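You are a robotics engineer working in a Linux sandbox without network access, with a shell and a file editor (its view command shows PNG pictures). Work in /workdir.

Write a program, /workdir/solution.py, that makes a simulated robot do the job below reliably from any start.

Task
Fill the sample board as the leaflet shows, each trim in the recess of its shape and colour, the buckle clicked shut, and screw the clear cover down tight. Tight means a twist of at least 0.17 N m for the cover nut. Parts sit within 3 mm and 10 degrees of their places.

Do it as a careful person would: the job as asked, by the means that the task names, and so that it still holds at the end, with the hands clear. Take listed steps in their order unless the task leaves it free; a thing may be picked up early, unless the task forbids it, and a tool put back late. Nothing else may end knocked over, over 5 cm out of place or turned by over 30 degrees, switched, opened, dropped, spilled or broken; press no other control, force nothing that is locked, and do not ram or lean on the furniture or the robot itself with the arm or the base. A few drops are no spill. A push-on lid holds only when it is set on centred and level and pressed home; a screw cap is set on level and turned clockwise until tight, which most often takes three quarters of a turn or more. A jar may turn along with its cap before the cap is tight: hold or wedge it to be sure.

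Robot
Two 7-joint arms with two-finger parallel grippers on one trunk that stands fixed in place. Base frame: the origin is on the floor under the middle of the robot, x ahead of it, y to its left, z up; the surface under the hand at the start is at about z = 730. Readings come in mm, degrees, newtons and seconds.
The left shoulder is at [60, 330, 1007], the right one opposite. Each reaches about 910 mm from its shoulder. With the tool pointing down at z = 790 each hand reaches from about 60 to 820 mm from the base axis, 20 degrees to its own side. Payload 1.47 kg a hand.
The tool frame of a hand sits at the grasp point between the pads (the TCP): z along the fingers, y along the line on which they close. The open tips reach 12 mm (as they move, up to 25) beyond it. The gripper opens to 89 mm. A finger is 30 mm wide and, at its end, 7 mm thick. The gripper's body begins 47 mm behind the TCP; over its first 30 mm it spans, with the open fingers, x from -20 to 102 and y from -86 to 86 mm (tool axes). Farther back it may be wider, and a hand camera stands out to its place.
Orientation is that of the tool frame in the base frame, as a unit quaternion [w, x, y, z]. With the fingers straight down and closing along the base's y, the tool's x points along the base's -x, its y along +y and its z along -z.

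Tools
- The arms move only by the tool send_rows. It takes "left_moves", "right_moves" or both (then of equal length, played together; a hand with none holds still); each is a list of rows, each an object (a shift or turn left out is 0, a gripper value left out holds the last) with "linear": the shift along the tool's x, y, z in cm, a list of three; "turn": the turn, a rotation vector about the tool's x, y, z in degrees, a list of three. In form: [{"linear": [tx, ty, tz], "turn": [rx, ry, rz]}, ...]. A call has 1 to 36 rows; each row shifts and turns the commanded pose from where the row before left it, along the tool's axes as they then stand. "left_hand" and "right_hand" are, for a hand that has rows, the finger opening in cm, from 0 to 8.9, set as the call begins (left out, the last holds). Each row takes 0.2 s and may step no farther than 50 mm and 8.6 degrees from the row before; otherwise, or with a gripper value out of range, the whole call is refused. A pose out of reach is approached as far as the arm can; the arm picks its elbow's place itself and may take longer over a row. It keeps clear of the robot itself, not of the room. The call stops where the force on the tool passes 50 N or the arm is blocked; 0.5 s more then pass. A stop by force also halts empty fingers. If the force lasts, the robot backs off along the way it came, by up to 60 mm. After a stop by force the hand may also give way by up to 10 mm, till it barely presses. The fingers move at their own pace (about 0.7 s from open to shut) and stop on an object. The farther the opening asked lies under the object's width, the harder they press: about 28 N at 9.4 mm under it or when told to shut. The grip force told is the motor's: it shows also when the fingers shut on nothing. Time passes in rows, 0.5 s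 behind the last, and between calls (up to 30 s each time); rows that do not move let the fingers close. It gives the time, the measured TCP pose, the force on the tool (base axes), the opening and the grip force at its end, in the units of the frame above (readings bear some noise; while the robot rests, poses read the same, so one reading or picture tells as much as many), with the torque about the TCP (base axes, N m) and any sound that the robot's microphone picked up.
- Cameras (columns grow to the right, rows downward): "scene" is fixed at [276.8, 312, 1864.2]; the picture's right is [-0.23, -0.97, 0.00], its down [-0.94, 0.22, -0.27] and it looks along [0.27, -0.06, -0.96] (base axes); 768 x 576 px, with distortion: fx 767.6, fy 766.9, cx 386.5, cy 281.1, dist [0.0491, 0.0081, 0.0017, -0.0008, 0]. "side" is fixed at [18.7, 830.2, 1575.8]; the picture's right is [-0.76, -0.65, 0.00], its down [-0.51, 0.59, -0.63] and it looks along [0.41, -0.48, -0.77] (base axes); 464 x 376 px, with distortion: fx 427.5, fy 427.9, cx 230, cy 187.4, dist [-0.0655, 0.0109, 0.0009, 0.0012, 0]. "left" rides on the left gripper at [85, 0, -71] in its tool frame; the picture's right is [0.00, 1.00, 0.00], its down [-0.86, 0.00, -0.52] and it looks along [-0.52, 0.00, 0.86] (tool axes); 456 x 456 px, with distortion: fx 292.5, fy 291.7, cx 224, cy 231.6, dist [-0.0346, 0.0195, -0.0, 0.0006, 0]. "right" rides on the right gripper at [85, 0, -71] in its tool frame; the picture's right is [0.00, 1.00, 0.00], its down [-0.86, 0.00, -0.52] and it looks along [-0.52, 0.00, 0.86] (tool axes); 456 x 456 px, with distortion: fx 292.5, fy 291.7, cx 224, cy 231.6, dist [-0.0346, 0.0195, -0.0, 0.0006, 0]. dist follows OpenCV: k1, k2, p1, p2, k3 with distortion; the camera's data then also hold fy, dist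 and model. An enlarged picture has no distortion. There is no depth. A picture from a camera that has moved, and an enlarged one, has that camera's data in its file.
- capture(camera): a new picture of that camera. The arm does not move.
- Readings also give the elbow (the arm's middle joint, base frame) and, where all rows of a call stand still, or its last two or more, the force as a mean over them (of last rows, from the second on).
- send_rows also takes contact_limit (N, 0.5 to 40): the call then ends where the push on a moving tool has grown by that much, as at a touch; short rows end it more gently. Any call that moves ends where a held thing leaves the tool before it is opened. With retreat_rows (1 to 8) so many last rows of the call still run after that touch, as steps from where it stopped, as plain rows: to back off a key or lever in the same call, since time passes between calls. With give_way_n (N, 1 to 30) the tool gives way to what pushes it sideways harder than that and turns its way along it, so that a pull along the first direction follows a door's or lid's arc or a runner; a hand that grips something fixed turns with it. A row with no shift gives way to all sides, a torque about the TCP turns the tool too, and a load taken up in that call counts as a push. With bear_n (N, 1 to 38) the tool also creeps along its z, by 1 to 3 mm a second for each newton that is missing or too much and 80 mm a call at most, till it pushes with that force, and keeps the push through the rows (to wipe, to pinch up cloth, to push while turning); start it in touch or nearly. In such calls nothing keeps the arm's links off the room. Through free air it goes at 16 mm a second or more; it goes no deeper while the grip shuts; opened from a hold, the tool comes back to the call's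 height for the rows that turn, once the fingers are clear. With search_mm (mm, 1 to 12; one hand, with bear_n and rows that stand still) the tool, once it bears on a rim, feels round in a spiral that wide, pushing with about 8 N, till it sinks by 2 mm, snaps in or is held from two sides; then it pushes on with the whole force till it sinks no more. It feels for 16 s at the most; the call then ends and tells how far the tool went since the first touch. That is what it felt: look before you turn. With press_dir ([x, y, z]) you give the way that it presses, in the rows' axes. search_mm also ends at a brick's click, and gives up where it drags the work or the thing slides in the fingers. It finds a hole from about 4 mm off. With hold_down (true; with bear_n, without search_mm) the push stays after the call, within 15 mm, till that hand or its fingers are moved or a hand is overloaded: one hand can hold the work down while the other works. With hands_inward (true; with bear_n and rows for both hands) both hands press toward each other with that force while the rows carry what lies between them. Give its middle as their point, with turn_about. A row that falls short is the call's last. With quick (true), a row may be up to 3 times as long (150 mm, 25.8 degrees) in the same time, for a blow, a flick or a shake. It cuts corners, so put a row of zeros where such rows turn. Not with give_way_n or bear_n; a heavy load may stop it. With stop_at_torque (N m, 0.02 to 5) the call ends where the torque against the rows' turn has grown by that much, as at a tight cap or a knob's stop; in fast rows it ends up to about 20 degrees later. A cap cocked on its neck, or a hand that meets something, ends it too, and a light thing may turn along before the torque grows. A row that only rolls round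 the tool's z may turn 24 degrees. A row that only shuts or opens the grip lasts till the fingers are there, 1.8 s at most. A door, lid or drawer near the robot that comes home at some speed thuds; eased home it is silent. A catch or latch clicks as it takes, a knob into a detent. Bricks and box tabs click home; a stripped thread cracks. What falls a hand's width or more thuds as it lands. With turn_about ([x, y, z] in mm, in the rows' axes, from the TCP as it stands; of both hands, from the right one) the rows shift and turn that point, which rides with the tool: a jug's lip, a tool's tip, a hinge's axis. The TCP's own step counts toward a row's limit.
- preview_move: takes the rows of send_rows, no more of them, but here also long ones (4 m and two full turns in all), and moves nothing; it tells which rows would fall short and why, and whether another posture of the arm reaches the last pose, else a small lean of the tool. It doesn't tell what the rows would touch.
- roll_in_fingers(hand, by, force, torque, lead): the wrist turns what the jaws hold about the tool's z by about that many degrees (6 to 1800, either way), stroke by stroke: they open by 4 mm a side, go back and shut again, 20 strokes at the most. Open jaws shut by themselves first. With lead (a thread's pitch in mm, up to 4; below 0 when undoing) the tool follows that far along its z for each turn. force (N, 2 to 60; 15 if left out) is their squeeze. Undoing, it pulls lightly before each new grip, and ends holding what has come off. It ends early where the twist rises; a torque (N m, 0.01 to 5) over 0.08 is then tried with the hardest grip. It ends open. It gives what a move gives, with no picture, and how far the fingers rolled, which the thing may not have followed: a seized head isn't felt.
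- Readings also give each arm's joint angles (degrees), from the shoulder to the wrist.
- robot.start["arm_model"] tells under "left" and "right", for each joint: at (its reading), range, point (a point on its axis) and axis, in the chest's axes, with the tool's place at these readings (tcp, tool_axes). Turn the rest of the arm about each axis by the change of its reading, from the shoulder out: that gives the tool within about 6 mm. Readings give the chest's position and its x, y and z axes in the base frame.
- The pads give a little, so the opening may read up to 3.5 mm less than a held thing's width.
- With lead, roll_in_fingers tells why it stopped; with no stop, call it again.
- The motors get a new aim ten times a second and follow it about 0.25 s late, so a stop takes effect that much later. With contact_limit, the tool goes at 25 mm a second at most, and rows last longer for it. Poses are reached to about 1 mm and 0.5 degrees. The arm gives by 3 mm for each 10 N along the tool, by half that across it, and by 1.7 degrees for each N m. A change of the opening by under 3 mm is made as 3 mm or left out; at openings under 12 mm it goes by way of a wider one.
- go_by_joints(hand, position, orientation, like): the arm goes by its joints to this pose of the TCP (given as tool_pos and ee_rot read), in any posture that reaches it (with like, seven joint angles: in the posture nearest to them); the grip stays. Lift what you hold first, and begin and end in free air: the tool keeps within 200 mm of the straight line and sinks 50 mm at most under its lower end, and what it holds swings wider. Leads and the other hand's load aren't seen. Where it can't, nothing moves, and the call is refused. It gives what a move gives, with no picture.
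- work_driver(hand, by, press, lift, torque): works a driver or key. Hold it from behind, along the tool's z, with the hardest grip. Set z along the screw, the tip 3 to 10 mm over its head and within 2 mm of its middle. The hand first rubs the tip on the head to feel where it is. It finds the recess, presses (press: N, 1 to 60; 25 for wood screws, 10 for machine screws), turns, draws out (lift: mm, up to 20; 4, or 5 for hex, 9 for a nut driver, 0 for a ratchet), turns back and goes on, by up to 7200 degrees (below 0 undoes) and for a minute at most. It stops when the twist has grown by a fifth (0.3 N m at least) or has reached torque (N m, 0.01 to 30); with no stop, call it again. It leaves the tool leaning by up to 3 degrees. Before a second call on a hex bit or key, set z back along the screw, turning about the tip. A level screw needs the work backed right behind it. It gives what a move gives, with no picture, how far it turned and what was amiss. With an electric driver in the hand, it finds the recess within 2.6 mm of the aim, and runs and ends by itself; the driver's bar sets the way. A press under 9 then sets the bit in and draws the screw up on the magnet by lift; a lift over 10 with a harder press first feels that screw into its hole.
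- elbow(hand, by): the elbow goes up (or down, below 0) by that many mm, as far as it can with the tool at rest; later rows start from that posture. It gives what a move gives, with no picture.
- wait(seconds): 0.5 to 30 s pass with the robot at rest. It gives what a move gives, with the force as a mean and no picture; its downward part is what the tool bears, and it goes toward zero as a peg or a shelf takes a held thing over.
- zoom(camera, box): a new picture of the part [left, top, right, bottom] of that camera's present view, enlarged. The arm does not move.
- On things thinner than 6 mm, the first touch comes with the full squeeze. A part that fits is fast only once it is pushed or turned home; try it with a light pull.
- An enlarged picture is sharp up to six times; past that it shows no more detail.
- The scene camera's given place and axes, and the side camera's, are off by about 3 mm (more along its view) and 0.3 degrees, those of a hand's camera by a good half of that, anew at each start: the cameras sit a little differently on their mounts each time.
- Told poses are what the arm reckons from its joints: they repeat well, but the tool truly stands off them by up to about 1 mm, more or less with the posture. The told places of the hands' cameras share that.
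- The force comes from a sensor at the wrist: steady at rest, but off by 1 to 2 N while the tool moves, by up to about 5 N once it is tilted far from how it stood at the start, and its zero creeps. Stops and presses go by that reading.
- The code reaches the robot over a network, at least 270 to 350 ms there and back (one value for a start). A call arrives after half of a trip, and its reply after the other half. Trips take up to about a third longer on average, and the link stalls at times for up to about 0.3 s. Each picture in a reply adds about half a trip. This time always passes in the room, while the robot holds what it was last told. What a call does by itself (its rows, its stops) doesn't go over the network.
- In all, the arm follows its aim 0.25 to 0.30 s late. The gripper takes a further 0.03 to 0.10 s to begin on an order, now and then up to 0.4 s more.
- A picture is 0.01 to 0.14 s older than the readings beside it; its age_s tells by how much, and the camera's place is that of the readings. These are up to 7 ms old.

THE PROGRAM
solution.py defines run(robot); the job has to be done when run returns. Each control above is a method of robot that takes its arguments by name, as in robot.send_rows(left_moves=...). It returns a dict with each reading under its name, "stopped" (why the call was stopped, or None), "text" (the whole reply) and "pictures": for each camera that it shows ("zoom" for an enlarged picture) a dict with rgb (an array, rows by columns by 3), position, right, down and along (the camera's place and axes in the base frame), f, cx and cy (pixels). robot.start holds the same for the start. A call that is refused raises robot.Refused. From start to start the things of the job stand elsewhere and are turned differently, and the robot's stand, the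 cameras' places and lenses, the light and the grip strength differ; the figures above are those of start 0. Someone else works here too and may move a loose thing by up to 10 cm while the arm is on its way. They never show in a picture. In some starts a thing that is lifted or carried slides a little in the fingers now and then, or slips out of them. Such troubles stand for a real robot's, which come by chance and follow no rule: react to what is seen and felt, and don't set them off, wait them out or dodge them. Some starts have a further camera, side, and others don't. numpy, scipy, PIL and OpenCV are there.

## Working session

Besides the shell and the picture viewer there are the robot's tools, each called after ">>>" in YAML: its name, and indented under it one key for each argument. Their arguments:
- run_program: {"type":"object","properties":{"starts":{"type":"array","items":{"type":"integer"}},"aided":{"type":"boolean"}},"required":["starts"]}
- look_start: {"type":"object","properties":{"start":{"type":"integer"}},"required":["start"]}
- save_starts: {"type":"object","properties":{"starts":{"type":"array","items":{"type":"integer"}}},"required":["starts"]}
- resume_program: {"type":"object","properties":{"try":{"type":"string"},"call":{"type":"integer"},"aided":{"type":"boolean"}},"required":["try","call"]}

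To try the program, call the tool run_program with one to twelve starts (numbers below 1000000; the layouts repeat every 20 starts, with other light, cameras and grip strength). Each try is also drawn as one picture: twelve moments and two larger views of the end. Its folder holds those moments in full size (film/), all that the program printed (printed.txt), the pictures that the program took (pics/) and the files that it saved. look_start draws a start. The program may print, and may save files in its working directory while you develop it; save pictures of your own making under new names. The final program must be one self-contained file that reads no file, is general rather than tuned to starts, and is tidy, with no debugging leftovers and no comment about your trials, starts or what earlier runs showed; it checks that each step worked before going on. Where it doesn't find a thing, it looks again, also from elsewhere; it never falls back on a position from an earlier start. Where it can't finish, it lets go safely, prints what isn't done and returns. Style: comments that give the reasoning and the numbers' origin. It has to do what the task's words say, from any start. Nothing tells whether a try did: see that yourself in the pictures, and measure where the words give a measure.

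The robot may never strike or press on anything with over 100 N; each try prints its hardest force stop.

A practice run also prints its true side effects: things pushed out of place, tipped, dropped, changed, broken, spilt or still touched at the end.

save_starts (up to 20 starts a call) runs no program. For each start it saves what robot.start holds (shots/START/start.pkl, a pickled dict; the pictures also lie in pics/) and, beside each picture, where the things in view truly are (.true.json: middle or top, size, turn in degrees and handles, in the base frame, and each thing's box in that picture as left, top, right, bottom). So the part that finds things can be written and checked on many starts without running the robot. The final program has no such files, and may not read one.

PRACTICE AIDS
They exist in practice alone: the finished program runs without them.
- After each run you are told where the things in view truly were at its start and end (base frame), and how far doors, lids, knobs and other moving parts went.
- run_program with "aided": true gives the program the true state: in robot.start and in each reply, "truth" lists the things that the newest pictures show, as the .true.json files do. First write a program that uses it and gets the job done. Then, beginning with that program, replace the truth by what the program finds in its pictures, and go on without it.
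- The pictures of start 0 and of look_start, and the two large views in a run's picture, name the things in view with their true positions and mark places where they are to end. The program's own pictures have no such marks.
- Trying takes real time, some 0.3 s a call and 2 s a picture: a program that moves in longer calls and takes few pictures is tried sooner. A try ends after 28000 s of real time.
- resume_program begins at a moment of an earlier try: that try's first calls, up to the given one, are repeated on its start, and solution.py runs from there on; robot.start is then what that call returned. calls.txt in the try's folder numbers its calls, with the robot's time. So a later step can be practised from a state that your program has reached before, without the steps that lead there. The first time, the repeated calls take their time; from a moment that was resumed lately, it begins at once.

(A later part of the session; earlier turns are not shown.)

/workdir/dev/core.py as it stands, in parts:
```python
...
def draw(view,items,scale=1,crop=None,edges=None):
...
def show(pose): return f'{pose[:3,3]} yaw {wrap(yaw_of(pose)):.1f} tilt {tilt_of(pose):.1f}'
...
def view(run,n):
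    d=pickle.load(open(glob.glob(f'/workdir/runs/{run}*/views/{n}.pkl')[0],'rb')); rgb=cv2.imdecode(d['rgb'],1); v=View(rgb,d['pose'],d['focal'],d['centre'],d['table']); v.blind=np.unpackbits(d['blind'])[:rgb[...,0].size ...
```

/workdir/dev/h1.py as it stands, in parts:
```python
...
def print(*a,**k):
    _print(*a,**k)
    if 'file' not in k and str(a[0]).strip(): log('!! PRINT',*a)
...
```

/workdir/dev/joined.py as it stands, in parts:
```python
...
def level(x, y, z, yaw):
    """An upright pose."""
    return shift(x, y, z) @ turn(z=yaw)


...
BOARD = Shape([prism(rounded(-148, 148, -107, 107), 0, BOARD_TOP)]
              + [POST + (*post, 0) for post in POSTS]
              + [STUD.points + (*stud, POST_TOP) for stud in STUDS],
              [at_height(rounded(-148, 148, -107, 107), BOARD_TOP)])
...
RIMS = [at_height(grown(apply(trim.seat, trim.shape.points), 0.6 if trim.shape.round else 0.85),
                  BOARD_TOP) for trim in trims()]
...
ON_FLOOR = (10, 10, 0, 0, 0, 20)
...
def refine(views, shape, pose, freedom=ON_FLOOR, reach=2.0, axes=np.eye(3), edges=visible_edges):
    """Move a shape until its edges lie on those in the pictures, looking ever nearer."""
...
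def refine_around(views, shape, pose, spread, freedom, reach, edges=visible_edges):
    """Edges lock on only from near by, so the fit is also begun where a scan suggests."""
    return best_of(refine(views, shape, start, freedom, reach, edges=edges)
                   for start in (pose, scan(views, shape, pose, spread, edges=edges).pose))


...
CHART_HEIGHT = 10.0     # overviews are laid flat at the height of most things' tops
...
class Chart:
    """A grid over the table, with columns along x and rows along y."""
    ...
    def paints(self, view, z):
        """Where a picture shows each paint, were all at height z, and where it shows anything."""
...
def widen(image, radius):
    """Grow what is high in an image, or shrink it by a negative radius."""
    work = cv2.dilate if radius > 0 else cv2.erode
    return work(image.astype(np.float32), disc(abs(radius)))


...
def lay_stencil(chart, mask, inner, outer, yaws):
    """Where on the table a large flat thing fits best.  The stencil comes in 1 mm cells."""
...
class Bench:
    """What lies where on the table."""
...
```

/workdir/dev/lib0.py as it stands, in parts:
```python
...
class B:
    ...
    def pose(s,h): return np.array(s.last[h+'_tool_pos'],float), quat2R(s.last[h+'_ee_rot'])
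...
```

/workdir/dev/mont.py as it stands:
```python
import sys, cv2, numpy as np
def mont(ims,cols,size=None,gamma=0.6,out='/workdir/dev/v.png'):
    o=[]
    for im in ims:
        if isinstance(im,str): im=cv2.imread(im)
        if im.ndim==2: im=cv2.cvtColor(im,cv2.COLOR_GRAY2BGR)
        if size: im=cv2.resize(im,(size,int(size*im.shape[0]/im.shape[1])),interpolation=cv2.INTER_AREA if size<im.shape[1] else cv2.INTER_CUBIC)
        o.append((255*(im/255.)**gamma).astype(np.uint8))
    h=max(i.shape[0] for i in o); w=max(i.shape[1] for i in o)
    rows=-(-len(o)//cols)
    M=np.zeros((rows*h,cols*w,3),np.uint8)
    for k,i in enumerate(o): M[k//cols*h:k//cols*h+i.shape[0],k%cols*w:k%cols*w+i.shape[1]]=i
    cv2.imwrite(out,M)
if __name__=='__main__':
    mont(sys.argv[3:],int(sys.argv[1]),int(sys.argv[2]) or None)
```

```bash
cd /workdir && cat src/d_arm.py
```

```text
# ---------------------------------------------------------------- the arms

TABLE_Z = 730.0         # from the task's text
DOWN = turn(y=180)      # the tool with its fingers straight down
FINGER_HALF = 15.5      # half a finger's width
WIDE_OPEN = 88.7        # what the open jaws read
SQUEEZE = 12.0          # the full grip comes at 9.4 mm under a thing's width, or when told to shut
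RELEASE = 7.0           # the jaws let go by opening twice as much as their pads give


def tip_reach(gap):
    """How far the finger tips stand beyond the TCP; they swing on an arc."""
    return np.interp(gap, (0, 15, 25, 35, 45, 55, 70, WIDE_OPEN),
                     (23.9, 25.0, 24.8, 24.3, 23.1, 21.6, 18.4, 12.2))


def finger_solids(gap, margin=0.0):
    """Plate, rib and links of both fingers in the tool's frame."""
    tip, inner, outer = tip_reach(gap) + margin, gap / 2 - margin, gap / 2 + margin
    half = FINGER_HALF + margin
    plate = box((-half, half), (inner, outer + 7.6), (tip - 42, tip))
    rib = box((-8 - margin, 8 + margin), (inner, outer + 13), (tip - 42, tip - 8))
    links = np.vstack([box((-15, 15), (inner - 2, outer + 22), (tip - 40,)),
                       box((-15, 15), (max(inner - 25, 0), max(outer + 25, 62)), (-47,))])
    return [solid * (1, side, 1) for solid in (plate, rib, links) for side in (1, -1)]


@cache
def hand_points(gap):
    """Points spread through the hand and wrist, in the tool's frame."""
    tip, pad, half = tip_reach(gap), gap / 2, FINGER_HALF
    # For each block, the points' spacing and its spans in x, y and z.
    blocks = [(3, (-half, half), (pad, pad + 7.6), (tip - 9, tip)),             # finger tip
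              (6, (-half, half), (pad, pad + 13), (tip - 40, tip - 9)),         # finger
              (10, (-15, 15), (pad, max(pad + 25, 62)), (-47, tip - 40)),       # links
              (15, (-28, 28), (0, 55), (-82, -47)),                             # body
              (15, (70, 112), (0, 17), (-105, -62)),                            # camera
              (30, (-56, 70), (0, 55), (-330, -82))]                            # wrist
    points = np.vstack([box(*(np.linspace(*span, int(np.ptp(span) / step) + 2) for span in spans))
                        for step, *spans in blocks])
    return np.vstack([points, points * (1, -1, 1)])


def open_finger_tips():
    """The rubber pads and the plates behind them when the hand is wide open."""
    solids = []
    for half, end, faces in ((15.0, 10.8, (44.8, 47.3)), (15.55, 12.2, (47.0, 52.2))):
        solid = prism(rounded(-half, half, -25, end, 3.6), *faces)[:, [0, 2, 1]]
        solids += [solid, solid * (1, -1, 1)]
    return Shape(solids)


def tip_edges(view, shape, pose):
    points, normals = visible_edges(view, shape, pose, spacing=0.7)
    near_the_end = points[:, 2] > -3    # farther up, the rib and the links break the outline
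    return points[near_the_end], normals[near_the_end]


def told_pose(picture):
    pose = shift(*(picture["position"] - np.array([0, 0, TABLE_Z])))
    axes = np.column_stack([picture["right"], picture["down"], picture["along"]])
    pose[:3, :3] = Rotation.from_matrix(axes).as_matrix()
    return pose


class Camera:
    """Takes enlarged pictures only, since they come without distortion."""

    def __init__(self, robot, name):
        picture = robot.start["pictures"][name]
        self.robot, self.name = robot, name
        self.whole = View(picture["rgb"], told_pose(picture), picture["f"],
                          (picture["cx"], picture["cy"]))
        self.error = np.eye(4)      # its true pose in the frame of the told one

    def window(self, left, top, right, bottom):
        bounds = [int(left), int(top), int(right), int(bottom)]
        picture = self.robot.zoom(camera=self.name, box=bounds)["pictures"]["zoom"]
        self.whole.pose = told_pose(picture)
        return View(picture["rgb"], self.whole.pose @ self.error, picture["f"],
                    (picture["cx"], picture["cy"]), self.whole.table)

    def look(self, point, radius):
        """A picture of the ball round a point; past six times, enlarging shows no more."""
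        size = self.whole.size
        share = np.clip(2 * radius / max(self.whole.pixel_size(point), 0.1) / size.min(), 1 / 6, 1)
        half = np.floor(size * share / 2)
        middle = np.clip(np.rint(self.whole.project(point)), half, size - half)
        return self.window(*(middle - half), *(middle + half))

    def overview(self, times):
        """Everything in view, pieced together from times x times overlapping pictures."""
        size, focal, centre = self.whole.size, self.whole.focal * times, self.whole.centre * times
        rgb = np.zeros((*size[::-1] * times, 3), np.uint8)
        for place in np.array(list(np.ndindex(times, times))):
            tile = self.window(*np.maximum(place * size / times - 2, 0),
                               *np.minimum((place + 1) * size / times + 2, size))
            scale = focal / tile.focal
            cv2.warpAffine(tile.rgb, np.c_[scale * np.eye(2), centre - scale * tile.centre],
                           rgb.shape[1::-1], rgb, borderMode=cv2.BORDER_TRANSPARENT)
        view = View(rgb, tile.pose, focal, centre, self.whole.table)
        view.blind = ~rgb.any(2)
        return view


class Linkage:
    """An arm's joints, from the model that the robot gives."""

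    def __init__(self, start, side):
        model = start["arm_model"][side]
        chest = np.subtract(start["chest position"], (0, 0, TABLE_Z))
        self.readings, self.range = np.array(model["at"]), np.array(model["range"])
        self.points = model["point"] + chest
        self.axes = model["axis"] / norm(model["axis"], axis=1, keepdims=True)
        self.tool = shift(*(model["tcp"] + chest))
        self.tool[:3, :3] = np.transpose(model["tool_axes"])
        self.shoulder = self.points[0, :2]

    def forward(self, joints):
        """The tool's pose, and a point on each joint's axis with that axis."""
        moved, points, axes = np.eye(4), [], []
        for point, axis, angle in zip(self.points, self.axes, joints - self.readings):
            points.append(apply(moved, point))
            axes.append(moved[:3, :3] @ axis)
            moved = moved @ shift(*point) @ turn(*axis * angle) @ shift(*-point)
        return moved @ self.tool, np.array(points), np.array(axes)

    def polar(self, tool):
        """Bearing and distance from the shoulder, height, the wrist's roll and two leans."""
        away = tool[:2, 3] - self.shoulder
        local = turn(z=-bearing(away)) @ tool @ DOWN
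        axis = np.cross((0, 0, 1), local[:3, 2])
        lean = axis / (norm(axis) + 1e-9) * tilt_of(local)
        roll = yaw_of(turn(*-lean) @ local) % 360
        return np.array([bearing(away), norm(away), tool[2, 3], roll, *lean[:2]])

    def from_polar(self, heading, distance, z, roll, lean_x=0.0, lean_y=0.0):
        return (level(*self.shoulder, z, heading) @ shift(distance) @ turn(lean_x, lean_y)
                @ turn(z=roll) @ DOWN)

    def posture(self, tool, spare=6.0):
        """Joint angles for a pose with the elbow up and no joint at its stop, or None."""
        heading, _, _, roll = self.polar(tool)[:4]
        sign = np.sign(self.axes[0, 2])
        low, high = self.range[:, 0] + spare, self.range[:, 1] - spare
        low[3], low[5] = 24, 8      # keep off the stretched elbow and the straight wrist
        joints = np.clip([sign * heading, 30, 0, 100, 0, 70, sign * (180 - roll)], low, high)
        for _ in range(15):
            reached, points, axes = self.forward(joints)
            # A radian of error weighs as much as 300 mm.
            swing = np.radians(rotation_of(tool @ inv(reached)))
            miss = np.r_[tool[:3, 3] - reached[:3, 3], 300 * swing]
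            if norm(miss) < 0.5:
                return joints
            rates = np.c_[np.cross(axes, reached[:3, 3] - points), 300 * axes].T
            rates[:, 2] = 0         # the upper arm does not roll, which keeps the elbow up
            step = np.degrees(rates.T @ np.linalg.solve(rates @ rates.T + 100 * np.eye(6), miss))
            joints = np.clip(joints + step * min(1, 30 / abs(step).max()), low, high)
        return None

    def hides(self, tool, camera):
        """The share of the table in reach that the links, 90 mm in radius, hide from a camera."""
        chain = np.vstack([self.forward(self.posture(tool))[1], tool[:3, 3]])
        links = np.linspace(chain[:-1], chain[1:], 8).reshape(-1, 3) - camera[:3, 3]
        rays = box(range(200, 801, 20), range(-600, 601, 20), (0,)) - camera[:3, 3]
        rays /= norm(rays, axis=1, keepdims=True)
        return (norm(np.cross(rays[:, None], links), axis=2).min(1) < 90).mean()


# What a hand holds, its pose in the tool's frame, and its width between the jaws.
Hold = namedtuple("Hold", "thing pose width")


class Arm:
    """One arm with its hand and camera."""

    def __init__(self, robot, side):
        self.robot, self.side = robot, side
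        self.linkage, self.camera = Linkage(robot.start, side), Camera(robot, side)
        self.sounds = ""
        self.read(robot.start)
        self.aim = self.pose        # the commanded pose, on which rows build
        self.mount = inv(self.pose) @ self.camera.whole.pose
        self.hold = None
        # It rests folded beside the trunk, out of the other's way; or else stretched out along
        # the aisle, if the scene camera then sees a tenth more of the table.
        outward, scene = 1 if side == "left" else -1, told_pose(robot.start["pictures"]["scene"])
        self.folded = self.linkage.from_polar(70 * outward, 330, 320, 180)
        stretched = self.linkage.from_polar(90 * outward, 620, 320, 180)
        gain = self.linkage.hides(self.folded, scene) - self.linkage.hides(stretched, scene)
        self.rest = stretched if gain > 0.1 else self.folded

    def read(self, reply):
        w, x, y, z = reply[self.side + "_ee_rot"]
        self.pose = shift(*np.subtract(reply[self.side + "_tool_pos"], (0, 0, TABLE_Z)))
        self.pose[:3, :3] = Rotation.from_quat([x, y, z, w]).as_matrix()
        self.gap = reply[self.side + "_finger_gap"]
        self.moment = np.array(reply[self.side + "_moment"])
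        self.joints = np.array(reply[self.side + "_joint angles"])
        self.stopped = reply.get("stopped")
        lines = reply["text"].splitlines()
        self.sounds += "".join(line for line in lines if line.startswith("heard"))
        return reply

    @property
    def wrist(self):
        """The wrist's roll as commanded; 180 is the middle of its range."""
        return self.linkage.polar(self.aim)[3]

    # ---- its camera

    def look(self, point=None, radius=None):
        """A picture of a place, or of all in view, blind to the hand itself."""
        self.camera.whole.pose = self.pose @ self.mount @ self.camera.error
        view = self.camera.overview(2) if point is None else self.camera.look(point, radius)
        self.pose = self.camera.whole.pose @ inv(self.mount)
        hand = finger_solids(self.gap, 0.8) + [box((-38, 38), (-55, 55), (-60, -45))]
        return view.without([apply(self.pose, solid) for solid in hand], 0)

    def calibrate(self):
        """Find how the camera sits on its mount from how it sees the open fingers."""
        self.camera.error = np.eye(4)
        views = [self.look(apply(self.pose, (0, y, 3)), 27) for y in (45, -45)]
        for view in views:
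            view.pose, view.blind = self.mount, np.zeros_like(view.blind)
        tips, axes = open_finger_tips(), self.mount[:3, :3]
        # The told place is off by up to 4 mm across the view and twice that along it.
        guesses = box((-2.5, 0, 2.5), (-2.5, 0, 2.5), (-4, 0, 4)) @ axes.T
        fit = best_of(refine(views, tips, shift(*guess), (5, 5, 5, 0, 0, 0), 1.5, axes, tip_edges)
                      for guess in guesses)
        fit = refine(views, tips, fit.pose, (5, 5, 5, 0, 0, 0.3), 0.5, axes, tip_edges)
        self.camera.error = inv(fit.pose @ self.mount) @ self.mount
        return fit.support

    def true_up(self, views, board):
        """Find the camera's tilt, since the fingers fix its lines of sight only at their tips.

        Two opposite views, the second from where the hand stands, have to agree on the board.
        """
        for _ in range(3):
            first, second = (refine([view], BOARD, board, (9, 9, 1, 0, 0, 3)) for view in views)
            off = (first.pose - second.pose)[:3, 3] @ self.pose[:3, :3] / 2
            x, y, _ = np.degrees(off / views[1].pose[2, 3])
            from_tips = shift(z=-8) @ self.mount @ self.camera.error
            change = inv(from_tips) @ turn(-y, x) @ from_tips
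            self.camera.error = self.camera.error @ change
            for view in views:
                view.pose = view.pose @ change

    # ---- moves

    def reaches(self, tool):
        """Whether the hand gets to a pose and 50 mm over it, off its stop and both shoulders."""
        x, y, _ = apply(tool, hand_points(50)).T
        return (15 < self.linkage.polar(tool)[3] < 345
                and norm(np.c_[x, abs(y)] - abs(self.linkage.shoulder), axis=1).min() > 135
                and all(self.linkage.posture(shift(z=z) @ tool) is not None for z in (50, 0)))

    def over(self, pose, height, roll=180):
        """The tool straight down, so high over a pose."""
        heading, distance, z = self.linkage.polar(shift(*pose[:3, 3]) @ DOWN)[:3]
        return self.linkage.from_polar(heading, distance, z + height, roll)

    def has_handy(self, spot):
        """Whether a spot is in easy reach, with room between the shoulders to turn the hand."""
        own, other = norm(spot - self.linkage.shoulder * [(1, 1), (1, -1)], axis=1)
        return 280 < own < 660 and other > 280

    def send(self, poses, gap=None, **options):
        """One call of rows through these poses.  True unless it was stopped."""
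        steps = [inv(last) @ pose for last, pose in zip([self.aim] + poses, poses)]
        options[self.side + "_moves"] = [{"linear": (step[:3, 3] / 10).tolist(),
                                          "turn": rotation_of(step).tolist()} for step in steps]
        if gap is not None:
            options[self.side + "_hand"] = float(np.clip(gap / 10, 0, 8.9))
        stopped = self.read(self.robot.send_rows(**options))["stopped"]
        if stopped or norm((self.pose - poses[-1])[:3, 3]) > 5:
            self.aim = self.pose
        else:
            # Reckoning drifts over long ways while the arm dithers by 0.3 mm round its
            # aim, so the reading is trusted the more, the farther the hand has gone.
            trust = min(0.2 + norm(poses[-1][:3, 3] - self.aim[:3, 3]) / 300, 0.7)
            self.aim = between(poses[-1], self.pose, trust)
        return not stopped

    def move(self, *goals, pace=40.0, **options):
        """Straight through some poses, by pace mm and 8 degrees a row (50 and 8.6 are allowed)."""
        poses, last = [], self.aim
        for goal in goals:
            change = inv(last) @ goal
            count = int(max(norm(change[:3, 3]) / pace, norm(rotation_of(change)) / 8)) + 1
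            poses += [between(last, goal, k / count) for k in range(1, count + 1)]
            last = goal
        return all(self.send(poses[k:k + 36], **options) for k in range(0, len(poses), 36))

    def rise(self, height, **options):
        return self.move(shift(z=height) @ self.aim, **options)

    def roll(self, angle, pace=20.0, **options):
        """Turn about the fingers' axis, clockwise as seen from above."""
        count = int(abs(angle) / pace - 0.01) + 1
        poses = [self.aim @ turn(z=angle * k / count) for k in range(1, count + 1)]
        return self.send(poses, **options)

    def grip(self, gap):
        self.send([self.aim], gap)

    def raise_elbow(self):
        """Left to itself the elbow sags sideways over many moves."""
        if abs(np.prod(np.sin(np.radians(self.joints[1:3])))) > 0.4:
            self.read(self.robot.elbow(hand=self.side, by=300))

    def wound_up(self):
        """Whether the elbow has gone the wrong way round the shoulder's upright axis."""
        return abs(self.joints[0]) > 150

    def unfold(self, goal):
        """Go by joints, into the posture that all plans reckon with."""
        x, y, z, w = Rotation.from_matrix(goal[:3, :3]).as_quat().tolist()
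        self.read(self.robot.go_by_joints(
            hand=self.side, position=(goal[:3, 3] + (0, 0, TABLE_Z)).tolist(),
            orientation=[w, x, y, z], like=self.linkage.posture(goal).tolist()))
        self.aim = goal

    def set_out(self, goal):
        """Swing from the rest toward a goal by joints: rows would wind the shoulder to its stop.

        At this height the hand would meet the other arm at a bearing of more than 55 degrees.
        """
        first, last = self.linkage.polar(self.rest), self.linkage.polar(goal)
        last = np.r_[np.clip(last[:2], (-55, 380), (55, 540)), first[2:]]
        for place in np.linspace(first, last, int(abs(last[0] - first[0]) / 70) + 2)[1:]:
            self.unfold(self.linkage.from_polar(*place))

    def route(self, goal, step, aside=0.0):
        """Poses on or beside an arc round the shoulder, on which the wrist keeps off its stop."""
        first, last = self.linkage.polar(self.aim), self.linkage.polar(goal)
        in_mm = np.array([np.radians(first[1] + last[1]) / 2, 1])   # for bearing and distance
        way = (last - first)[:2] * in_mm
        count = int(max(norm(way) / step, *abs(last - first) / (6, 70, 70, 14, 14, 14))) + 2
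        places = np.linspace(first, last, count)
        places[:, :2] += aside * turn(z=bearing(way))[:2, 1] / in_mm
        return [self.linkage.from_polar(*place) for place in places]

    # ---- with a thing in the hand

    def bringing(self, pose):
        """The tool's pose that brings the held thing to a pose."""
        return pose @ inv(self.hold.pose)

    def carried(self):
        """The held thing's pose."""
        return self.pose @ self.hold.pose

    def feel_hold(self):
        """Check that the jaws span what they should; pads that give read up to 3.5 mm short."""
        if self.hold and abs(self.gap - self.hold.width) >= 4:
            raise Setback(f"the {self.hold.thing.name} has slipped")

    def see_hold(self):
        """Measure how the held thing sits; gives the picture."""
        shape = self.hold.thing.shape
        if shape is COVER:
            view = self.look()
            fit = fit_held_cover(view, self.pose, self.carried())
        else:
            view = self.look(apply(self.carried(), shape.middle), shape.radius + 8)
            view.blind[:] = False
            fit = fit_held_part(view, self.pose, self.carried(), shape, self.gap)
        self.feel_hold()
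        if fit.support < 0.4:
            raise Setback(f"the {self.hold.thing.name} has slid in the fingers")
        self.hold = self.hold._replace(pose=inv(self.pose) @ fit.pose)
        return view

    def lower(self, pose, above=6.0, push=3.0):
        """Bring the held thing down to a pose, the last few mm slowly; tell how high it stops."""
        if self.aim[2, 3] < self.bringing(pose)[2, 3] + above - 1:
            self.rise(2.5)      # it may be bearing on something, and must not be dragged over it
        self.move(shift(z=above) @ self.bringing(pose), pace=5, contact_limit=6)
        self.feel_hold()
        self.move(shift(z=-2.5) @ self.bringing(pose), pace=1, contact_limit=push)
        self.feel_hold()
        return self.carried()[2, 3] - pose[2, 3]

    def ease_in(self, pose, step, slack, **how):
        """Lower the held thing into its place, and a step aside if it lands on the rim.

        The jaws centre it, so it is likeliest off along the pads.
        """
        nudges = ((0, 0), (-1, 0), (1, 0), (0, 1), (0, -1), (-2, 0), (2, 0), (0, 0))
        return any(self.lower(shift(*self.aim[:2, :2] @ nudge * step) @ pose, **how) < slack
                   for nudge in nudges)

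    def release(self):
        self.hold.thing.pose, width, self.hold = self.carried(), self.hold.width, None
        self.grip(width + RELEASE)
```

```bash
cd /workdir && head -40 runs/044_start115/log.txt | cut -c1-200; ls runs/044_start115; cat runs/044_start115/printed.txt | head -20; ls shots | wc -l; ls shots/1051 shots/1051/*
```

```text
   2     0 cal left 0.99 [1.2  1.15 0.97]
   5     6 cal right 0.99 [ 2.52  0.62 -3.5 ]
  17    17 recheck lost [] board False
  17    17 survey None missing ['blue rope lock', 'green rope lock', 'yellow rope lock', 'red rope lock', 'white rope lock', '38 mm strap ring', '25 mm strap ring', '20 mm strap ring', '38 mm ladder b
  26    17 survey [519.11 196.37   0.  ] yaw -90.0 tilt 0.0 missing ['green rope lock', 'red rope lock', '25 mm ladder buckle', 'buckle socket', 'pink toggle', 'purple toggle', 'far cover nut', 'near 
  29    45 set out left [-16. 477. 320. 180.   0.  -0.] [ 13.  -1.   4. 104.  -0.  77.   0.]
  39    58 board [515.16 200.5    1.1 ] yaw -89.9 tilt 0.0 sup [0.9, 0.96] view 8
  39    58 true up [-0.34 -0.05 -0.03]
  50    70 recheck lost [] board False
  50    70 survey [508.7  201.23   0.  ] yaw -89.9 tilt 0.0 missing [] sup [0.8, 0.83, 0.79, 0.75] view 9
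  52    92 set out left [-55. 481. 320. 180.  -0.  -0.] [ 45.   0.  10. 103.   0.  76.  -0.]
  56   100  locate blue rope lock [336.86 -68.98   0.29] yaw 164.0 tilt 0.0 moved [ 7.21 -0.43  0.29]  sup [0.1, 0.09, 0.78, 0.76] view 11
  60   108  take blue rope lock left square polar [-55. 486.  29. 219.  -0.   0.] gap 49 37.3 36.7 27.8 N held [-0.89 -0.15 29.18] F [0.  0.4 0.4] sup [0.91] view 12
  63   115   track [ 6.34 -0.15  0.79] -0.03 sup [0.97] view 13
  64   115   hold [ 0.02 -0.01 -0.02] [-0.23 -0.38 -0.14]  sup [0.84] view 14
  66   121   lower [ 0.14  0.13 -0.36] 0.2 F [-0.1  0.3  0.5]
  71   127   track [ 0.08 -0.28 -0.04] 0.04 sup [0.78] view 16
  71   127 SEATED blue rope lock [-0.18 -0.   -0.55] yaw -0.5 tilt 1.6  sup [0.77, 0.77] view 16
  75   135  locate green rope lock [367.98 206.69   0.37] yaw 66.1 tilt 0.0 moved [ 7.25 -1.24  0.37]  sup [0.08, 0.11, 0.77, 0.77] view 18
  79   146  take green rope lock left square polar [-23. 331.  29.  89.   0.  -0.] gap 43 37.3 36.7 27.9 N held [-7.44 -0.15 28.37] F [0.5 0.1 0.6] sup [0.85] view 19
  82   156   track [0.07 0.46 0.4 ] -0.05 sup [0.91] view 20
  83   156   hold [ 0.46 -0.02 -0.01] [ 0.09 -0.03  0.68]  sup [0.87] view 21
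  85   161   lower [ 0.39 -0.58 -0.41] 0.2 F [0.2 0.4 0.7]
  90   168   track [-0.03 -0.4  -0.12] 0.03 sup [0.77] view 23
  90   168 SEATED green rope lock [ 0.22 -0.41 -0.39] yaw -0.4 tilt 1.7  sup [0.74, 0.74] view 23
  94   184 set out right [ 17. 540. 320. 180.  -0.   0.] [16. 12.  1. 88. -0. 80.  1.]
  98   192  locate yellow rope lock [ 803.54 -116.82   -0.03] yaw 84.3 tilt 0.0 moved [ 3.4  -1.16 -0.03]  sup [0.09, 0.2, 0.79, 0.8] view 25
 102   201  take yellow rope lock right rough polar [ 16. 773.  28. 158.  -6. -14.] gap 54 42.1 41.5 27.3 N held [-6.64  0.   27.32] F [-0.1 -0.2  0. ] sup [0.83] view 26
 106   213   lower [ 0.32 -1.08  0.19] 0.1 F [-0.1  0.3  0.1]
 108   215  aside [ 395. -105.    0.] yaw 78.9 tilt 0.0
 113   234 set out left [-52. 540. 320. 180.   0.  -0.] [53. 12. -0. 88. -0. 80.  0.]
 117   242  locate yellow rope lock [ 396.53 -103.64    0.88] yaw 79.2 tilt 0.0 moved [0.4  1.24 0.88]  sup [0.09, 0.11, 0.2, 0.82] view 28
 121   248  take yellow rope lock left square polar [-52. 549.  29. 131.   0.   0.] gap 49 37.3 36.7 28.0 N held [-0.06 -0.15 28.61] F [ 0.4  0.2 -0.3] sup [0.87] view 29
 124   258   track [0.08 0.32 0.15] 0.02 sup [0.88] view 30
 125   258   hold [-0.07 -0.09 -0.01] [ 0.01 -0.31  0.23]  sup [0.82] view 31
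 127   264   lower [ 0.18  0.01 -0.18] -0.2 F [ 0.3  0.7 -0.1]
 132   270   track [-0.02 -0.34 -0.32] -0.05 sup [0.76] view 33
 132   270 SEATED yellow rope lock [ 0.46 -0.13 -0.67] yaw 0.0 tilt 1.8  sup [0.82, 0.82] view 33
 136   285 set out right [  6. 397. 320. 180.  -0.   0.] [  6. -16.   0. 120.  -0.  76.   0.]
 140   293  locate purple toggle [ 459.99 -290.72   11.23] yaw -79.0 tilt 0.0 moved [ 4.71 -0.34  0.13]  sup [0.11, 0.19, 0.15, 0.93] view 35
calls.txt
film
film.png
log.txt
pics
printed.txt
solution.py
views
Setback with the buckle plug: the buckle plug is not where it was.
Setback with the cover: the cover is not where it was.
The board is filled and its cover is tight.
                                                                                                                                                                                                                                                                                                                                                                                                                                                                                                                                                                                                                                                                                                                                                                                                                                                                                                                                                                                                                                                                                                                                                                                                                                                                                                                                                                                                                                                                                                                                                                                                                                                                                                                                                                          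                                                                                                                                                                                                                                                                                                                                                                                                                                                                                                                                                                                                                                                                                                                                                                                                                                                                                                                                                                                                                                                                                                                                                                                                                                                                                                                                              
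140
shots/1051/start.pkl

shots/1051:
pics
start.pkl

shots/1051/pics:
000_left.json
000_left.png
000_left.true.json
000_right.json
000_right.png
000_right.true.json
000_scene.json
000_scene.png
000_scene.true.json
000_side.json
000_side.png
000_side.true.json
```

```bash
cd /workdir && cat src/a_geometry.py
```

```text
"""Fill the sample board, click the buckle shut and screw the cover down.

The scene camera tells roughly where things lie.  Every grasp and every fit is then measured
with the camera of the hand that does it, by laying a model of the part over the edges in an
enlarged picture.  Each step checks its own result; after a setback the hands are emptied, the
table is surveyed anew and the step is taken up from what is found.

The file builds up from geometry, the things' shapes and picture fitting, through the arms and
the map of the bench, to the job's steps at the end.

Lengths are in mm and angles in degrees.  A pose is a 4 x 4 matrix in the base frame's axes,
with z counted from the table top.  Sizes of things and of the fingers are measured in rectified
close-ups; the limits of rows, grips and forces come from the robot's description.
"""
import itertools
from collections import namedtuple
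from contextlib import suppress
from copy import copy
from functools import cache, cached_property

import cv2
import numpy as np
from numpy.linalg import inv, norm
from scipy.spatial import ConvexHull
from scipy.spatial.transform import Rotation


class Setback(Exception):
    """A step did not work; it may be tried again."""


# ---------------------------------------------------------------- geometry

def shift(x=0.0, y=0.0, z=0.0):
    pose = np.eye(4)
    pose[:3, 3] = x, y, z
    return pose


def turn(x=0.0, y=0.0, z=0.0):
    """The pose turned by a rotation vector."""
    pose = np.eye(4)
    pose[:3, :3] = cv2.Rodrigues(np.radians([float(x), float(y), float(z)]))[0]
    return pose


def level(x, y, z, yaw):
    """An upright pose."""
    return shift(x, y, z) @ turn(z=yaw)


def apply(pose, points):
    return np.asarray(points, float) @ pose[:3, :3].T + pose[:3, 3]


def rotation_of(pose):
    return Rotation.from_matrix(pose[:3, :3]).as_rotvec(degrees=True)


def between(first, last, share):
    """The pose a share of the way from one to another."""
    way, swing = last[:3, 3] - first[:3, 3], rotation_of(inv(first) @ last)
    return shift(*way * share) @ first @ turn(*swing * share)


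def bearing(vector):
    """A vector's direction, seen from above."""
    return np.degrees(np.arctan2(vector[1], vector[0]))


def yaw_of(pose):
    """Read off the y axis, which stays level when a hand leans or a part lies."""
    return bearing(pose[:3, 1]) - 90


def tilt_of(pose):
    return np.degrees(np.arccos(np.clip(pose[2, 2], -1, 1)))


def wrap(angle, period=360):
    return (angle + period / 2) % period - period / 2


def apart(first, second):
    """The distance between two poses, seen from above."""
    return norm(first[:2, 3] - second[:2, 3])


def arc(radius, first=0, last=360, centre=(0, 0), step=10):
    angles = np.radians(np.linspace(first, last, int(abs(last - first) / step) + 1))
    return np.c_[np.cos(angles), np.sin(angles)] * radius + centre


def rounded(left, right, low, high, low_radius=0.0, high_radius=None):
    """A rectangle with round corners."""
    a, b = low_radius, low_radius if high_radius is None else high_radius
    corners = ((b, right - b, high - b), (b, left + b, high - b),
               (a, left + a, low + a), (a, right - a, low + a))
    return np.vstack([arc(radius, 90 * k, 90 * k + 90, (x, y))
                      for k, (radius, x, y) in enumerate(corners)])


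def at_height(loop, z):
    return np.c_[np.asarray(loop, float), np.full(len(loop), float(z))]


def prism(loop, low, high):
    return np.vstack([at_height(loop, low), at_height(loop, high)])


def box(xs, ys, zs):
    """All points with these coordinates."""
    return np.array(list(itertools.product(xs, ys, zs)), float)


def lathe(*profile, centre=(0, 0)):
    """A round solid from (radius, height) pairs."""
    return np.vstack([at_height(arc(radius, centre=centre), z) for radius, z in profile])


def hull_order(points):
    return cv2.convexHull(np.ascontiguousarray(points[:, :2], np.float32), returnPoints=False)[:, 0]


def hull(points):
    return points[hull_order(points), :2]


def grown(loop, margin):
    """The convex hull of a loop, wider by a margin all round."""
    return hull((hull(loop)[:, None] + arc(margin, step=15)).reshape(-1, 2))


def depth_inside(polygon, points):
    """How far points lie inside a convex polygon as hull() gives it; negative outside."""
    sides = np.roll(polygon, -1, 0) - polygon
    long_enough = norm(sides, axis=1) > 1e-3
    sides, corners = sides[long_enough], polygon[long_enough]
    inward = np.c_[-sides[:, 1], sides[:, 0]] / norm(sides, axis=1)[:, None]
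    return (points[..., :2] @ inward.T - (corners * inward).sum(1)).min(-1)


# ---------------------------------------------------------------- the things

class Shape:
    """A thing's form, standing on z = 0 and turned as it goes on the board.

    solids  corner points of the convex pieces that it is made of
    marks   closed lines that show as edges, on its underside (z = 0) or on upward faces
    free    how much of its foot the finger tips leave free
    handle  how far from its middle, along x, the fingers take it
    """

    def __init__(self, solids, marks=(), free=0.0, handle=0.0, is_round=False):
        self.solids, self.marks, self.free, self.round = list(solids), list(marks), free, is_round
        self.rests = (0, 90, 180) if is_round else (0,)     # upright, lying, on its head
        self.points = np.vstack(self.solids)
        self.length, self.width, _ = np.ptp(self.points, axis=0)
        self.height = self.points[:, 2].max()
        self.middle = np.array([0, 0, self.height / 2])
        self.handle = self.middle + (handle, 0, 0)
        self.radius = norm(self.points - self.middle, axis=1).max()

    def at(self, pose):
        return [apply(pose, solid) for solid in self.solids]

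    def resting(self, x, y, floor, yaw, rest=0):
        """Its pose when it rests on a floor with its middle over x, y."""
        pose = turn(z=yaw) @ turn(y=rest) @ shift(*-self.middle)
        return shift(x, y, floor - apply(pose, self.points)[:, 2].min()) @ pose

    @cached_property
    def skin(self):
        """Points spread over its surface."""
        corners = np.vstack([solid[ConvexHull(solid).simplices] for solid in self.solids])
        points = np.linspace(corners, np.roll(corners, 1, 1), 13)[:-1].reshape(-1, 3)
        return points[np.unique(np.rint(points * (1, 1, 1.5)), axis=0, return_index=True)[1]]


def rope_lock():
    """A superelliptic body with two cord holes, and a thinner plunger that stands out."""
    circle = arc(1, step=6)
    oval = np.sign(circle) * abs(circle) ** (2 / 2.7)
    body, rim = oval * (21.05, 14.5) + (0, 4.3), oval * (20.7, 14.15) + (0, 4.3)
    tab, tab_rim = rounded(-18, 18, -18.5, 0, 9, 0), rounded(-17.7, 17.7, -18.2, 0, 8.7, 0)
    solids = [np.vstack([prism(body, 0.35, 10.75), prism(rim, 0, 11.1)]),
              np.vstack([prism(tab, 2.7, 8.5), prism(tab_rim, 2.4, 8.8)])]
    holes = [at_height(arc(3.95, centre=(u, 0.6)), 10.8) for u in (-9.65, 9.65)]
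    return Shape(solids, holes + [at_height((body + rim) / 2, 11)], free=4.5)


def strap_ring(strap):
    """A half circle on 10 mm of straight side, with a wall of 4.5 mm."""
    u, v = strap / 2 + 4.5, strap / 4 + 7.25
    hole = rounded(4.5 - u, u - 4.5, 4.5 - v, v - 4.5, 0.3, u - 4.5)
    outline = rounded(-u, u, -v, v, 2.5, u)
    return Shape([prism(outline, 0, 6)], [at_height(hole, 6), at_height(outline, 6)], free=2.0)


def ladder_buckle(strap):
    """A plate 8 mm wider than its strap, with two slots by its square end."""
    u, v = strap / 2 + 4, 0.275 * strap + 11
    slots = [at_height(rounded(4 - u, u - 4, low - v, high - v, 1.5), 8)
             for low, high in ((4.4, 8.6), (12.6, 17.3))]
    outline = rounded(-u, u, -v, v, 3, 9)
    return Shape([prism(outline, 0, 8)], slots + [at_height(outline, 8)], free=3.2)


def mirrored(half):
    """A closed line from its half on one side of the x axis."""
    half = np.array(half, float)
    return np.vstack([half, half[::-1] * (1, -1)])


def buckle_socket():
    """Tail, waist and mouth; the mouth opens toward +x."""
    tail, mouth = [(-19.95, 11), (-10, 16), (-5.9, 16)], [(7.3, 16), (19.85, 16)]
    notch = arc(7.4, -150, -30, (0.6, 19.45))
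    pieces = [tail + [notch[3]], [(-8, 12.15), (8, 12.15)], [notch[-4]] + mouth]
    slot = at_height(rounded(-16.15, -12.45, -10.1, 10.1, 0.8), 13.1)
    return Shape([prism(mirrored(piece), 0.1, 13.3) for piece in pieces], [slot], free=5.0)


def buckle_plug():
    """A slotted head with three prongs toward -x."""
    prong = np.array([(5, 9.5), (-12.3, 9.5), (-22.8, 7.7), (-22.8, 9.5), (-18.1, 12.8), (5, 12.8)])
    pieces = [prong[[0, 1, 4, 5]], prong[[1, 2, 3, 4]] + [(1, 0), (0, 0), (0, 0), (0.3, 0)]]
    solids = [prism(piece * (1, side), 0.5, 6.8) for piece in pieces for side in (1, -1)]
    solids += [prism(rounded(-18, 7, -2.5, 2.5, 2), 0.5, 6.8),
               prism(rounded(4, 22.8, -15.9, 15.9, 3), 0, 7.2)]
    slots = [at_height(rounded(u, u + 3.7, -12.5, 12.5, 1), 7.2) for u in (8.5, 15)]
    return Shape(solids, slots, free=1.5, handle=20)


LOCK, SOCKET, PLUG = rope_lock(), buckle_socket(), buckle_plug()
SOCKET_HALF, PLUG_HALF = SOCKET.length / 2, PLUG.length / 2
PLUG_HOME = shift(15.9, 0, 3.1)     # the plug in the socket's frame when the buckle is shut
RINGS = {strap: strap_ring(strap) for strap in (38, 25, 20)}
LADDERS = {strap: ladder_buckle(strap) for strap in (38, 25, 20)}
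TOGGLE = Shape([lathe((6.55, 0), (7.5, 1.5), (7.5, 17), (6.75, 18)), lathe((5.2, 17), (5.2, 22)),
                lathe((6.8, 21.85), (6.8, 24.55), (5.1, 26))], free=9.0, is_round=True)
NUT = Shape([lathe((6.8, 0), (6.8, 5)), lathe((10.75, 3.8), (10.75, 12.4), (10.4, 12.8))],
            [lathe(circle) for circle in ((3.4, 12.8), (10.4, 12.8), (3.4, 0), (6.8, 0))],
            free=4.0, is_round=True)

# The rings and ladder buckles wait on the two rails of a wooden rack.
RACK_TOP, RAIL_TOP, RAILS = 12.0, 19.0, np.array([2.0, -63.0])
RACK = Shape([prism(rounded(-115, 115, -90, 90), 0, RACK_TOP)]
             + [prism(rounded(-110, 110, y - 7, y + 7), RACK_TOP, RAIL_TOP) for y in RAILS])

# The board's own frame has its origin on the table under its middle, x along its
# rows (to the right as one reads it) and y toward the row of rope locks.
BOARD_HALF, BOARD_TOP, RECESS_DEPTH = np.array([148.0, 107.0]), 15.0, 3.0
POST_TOP, COVER_THICK = 41.0, 3.0
STUDS = np.array([(137.0, 96.0), (-137.0, -96.0)])
POSTS = np.vstack([STUDS, STUDS * (1, -1)])
POST = lathe((6, BOARD_TOP), (6, POST_TOP - 0.5), (5.5, POST_TOP))
STUD = Shape([lathe((3, 0), (3, 12), (2, 13))], [lathe((2, 13))])      # stands on its post
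THREAD_START = 8.4      # how high over the post a nut rests before it is turned
BOARD = Shape([prism(rounded(-148, 148, -107, 107), 0, BOARD_TOP)]
              + [POST + (*post, 0) for post in POSTS]
              + [STUD.points + (*stud, POST_TOP) for stud in STUDS],
              [at_height(rounded(-148, 148, -107, 107), BOARD_TOP)])

# The clear cover shows by its dark frame, the rings round its holes and its knob.
# The points spread over its pane tell what it would touch.
KNOB = Shape([lathe((12, 10), (12, 22.7), (9.7, 25))], free=7.0, is_round=True)
PANE = box(np.linspace(-146, 146, 20), np.linspace(-105, 105, 15), (0,))
COVER = Shape([np.vstack([prism(rounded(-148, 148, -107, 107, 5), 0, COVER_THICK), PANE])],
              [at_height(rounded(-144, 144, -103, 103), COVER_THICK)]
              + [lathe((ring, COVER_THICK), centre=stud) for ring in (3.9, 5.9) for stud in STUDS])

Trim = namedtuple("Trim", "name shape colour seat")     # seat: its pose in the board's frame


def trims():
    """What goes into the recesses, in the leaflet's order."""
    floor = BOARD_TOP - RECESS_DEPTH
    for colour, x in (("blue", 100), ("green", 50), ("yellow", 0), ("red", -50), ("white", -100)):
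        yield Trim(f"{colour} rope lock", LOCK, colour, shift(x, 73.45, floor))
    for strap, x in ((38, 111), (25, 62), (20, 22)):
        yield Trim(f"{strap} mm strap ring", RINGS[strap], "black", shift(x, 12, floor))
    for strap, x in ((38, -33), (25, -80), (20, -118)):
        yield Trim(f"{strap} mm ladder buckle", LADDERS[strap], "black", shift(x, 12, floor))
    yield Trim("buckle socket", SOCKET, "black", shift(42, -58, floor))
    for colour, x in (("pink", -28), ("purple", -66), ("orange", -104)):
        yield Trim(f"{colour} toggle", TOGGLE, colour, shift(x, -58, floor))


# A recess has its trim's outline with this much play all round.
RIMS = [at_height(grown(apply(trim.seat, trim.shape.points), 0.6 if trim.shape.round else 0.85),
                  BOARD_TOP) for trim in trims()]
```

```bash
cd /workdir && cat > dev/n1.py <<'E'
from core import *
for n in (4,5,9,128):
    v=view('044_start115',n)
    print(n,v.pose[:3,3],v.rgb.shape)
    b=Bench(); paints,_=b.chart.paints(v,CHART_HEIGHT)
    stencil = Chart(0, 195)
    slab, recesses = stencil.draw(BOARD.solids), stencil.draw(RIMS)
    rough = lay_stencil(b.chart, paints["board"] | paints["white"], slab - recesses, widen(slab, 10) - slab + recesses, range(0, 360, 3))
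    print(' rough',show(rough.pose),rough.support)
    f=refine([v], BOARD, rough.pose, ON_FLOOR, 5.0); print(' refine',show(f.pose),f.support)
    g=refine_around([v], BOARD, rough.pose, 12, ON_FLOOR, 5.0); print(' around',show(g.pose),g.support)
    T=level(515.16,200.5,0,-89.9)
    for r in (2,3,4):
        h=refine([v], BOARD, T, (9,9,4,0,0,3), r); print(' from true',r,show(h.pose),h.support)
    if n==4:
        cv2.imwrite('dev/v.png',np.hstack([draw(v,[(BOARD,p)],crop=(T[:3,3],210,900)) for p in (f.pose,T)]))
E
cd dev && python3 n1.py
```

```text
4 [ 327.1 -211.3  417.3] (456, 456, 3)
 rough [ 768. -511.    0.] yaw -15.0 tilt 0.0 0.03413780778646469
 refine [ 763.44 -509.97   -0.  ] yaw -15.4 tilt 0.0 0.023791797315119986
 around [ 759.49 -496.8     0.  ] yaw -16.1 tilt 0.0 0.028392072326150864
 from true 2 [515.16 200.5    0.  ] yaw -89.9 tilt 0.0 0.0
 from true 3 [515.16 200.5    0.  ] yaw -89.9 tilt 0.0 0.0
 from true 4 [515.16 200.5    0.  ] yaw -89.9 tilt 0.0 0.0
5 [-107.1 -387.2  779. ] (1728, 2304, 3)
 rough [516. 200.   0.] yaw -90.0 tilt 0.0 0.7517839670181274
 refine [511.69 196.68  -0.  ] yaw -90.0 tilt 0.0 0.46535550011443755
 around [511.45 194.75  -0.  ] yaw -89.9 tilt 0.0 0.5315876080972822
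 from true 2 [516.01 199.5   -4.97] yaw -89.9 tilt 0.0 0.8271430900426076
 from true 3 [516.01 199.5   -4.97] yaw -89.9 tilt 0.0 0.8273759039910075
 from true 4 [516.   199.5   -4.97] yaw -89.9 tilt 0.0 0.8271375806232018
9 [-115.12 -386.54  785.12] (1728, 2304, 3)
 rough [513. 206.   0.] yaw -90.0 tilt 0.0 0.7251138687133789
 refine [508.7  201.23   0.  ] yaw -89.9 tilt 0.0 0.7921977122620543
 around [508.7  201.23   0.  ] yaw -89.9 tilt 0.0 0.7921977122620543
 from true 2 [515.56 200.86   0.51] yaw -89.9 tilt 0.0 0.541198126142713
 from true 3 [515.56 200.86   0.51] yaw -89.9 tilt 0.0 0.5418735046343798
 from true 4 [515.56 200.86   0.51] yaw -89.9 tilt 0.0 0.5411958939656579
128 [-115.12 -386.54  785.12] (1728, 2304, 3)
 rough [513. 206.   0.] yaw -90.0 tilt 0.0 0.7518758773803711
 refine [508.71 201.23   0.  ] yaw -89.9 tilt 0.0 0.7897629326289101
 around [508.71 201.23   0.  ] yaw -89.9 tilt 0.0 0.7897629326289101
 from true 2 [515.6  200.89   0.47] yaw -89.9 tilt 0.0 0.5384725451067315
 from true 3 [515.6  200.89   0.47] yaw -89.9 tilt 0.0 0.5389444500431796
 from true 4 [515.61 200.9    0.46] yaw -89.9 tilt 0.0 0.5383142519580314
```

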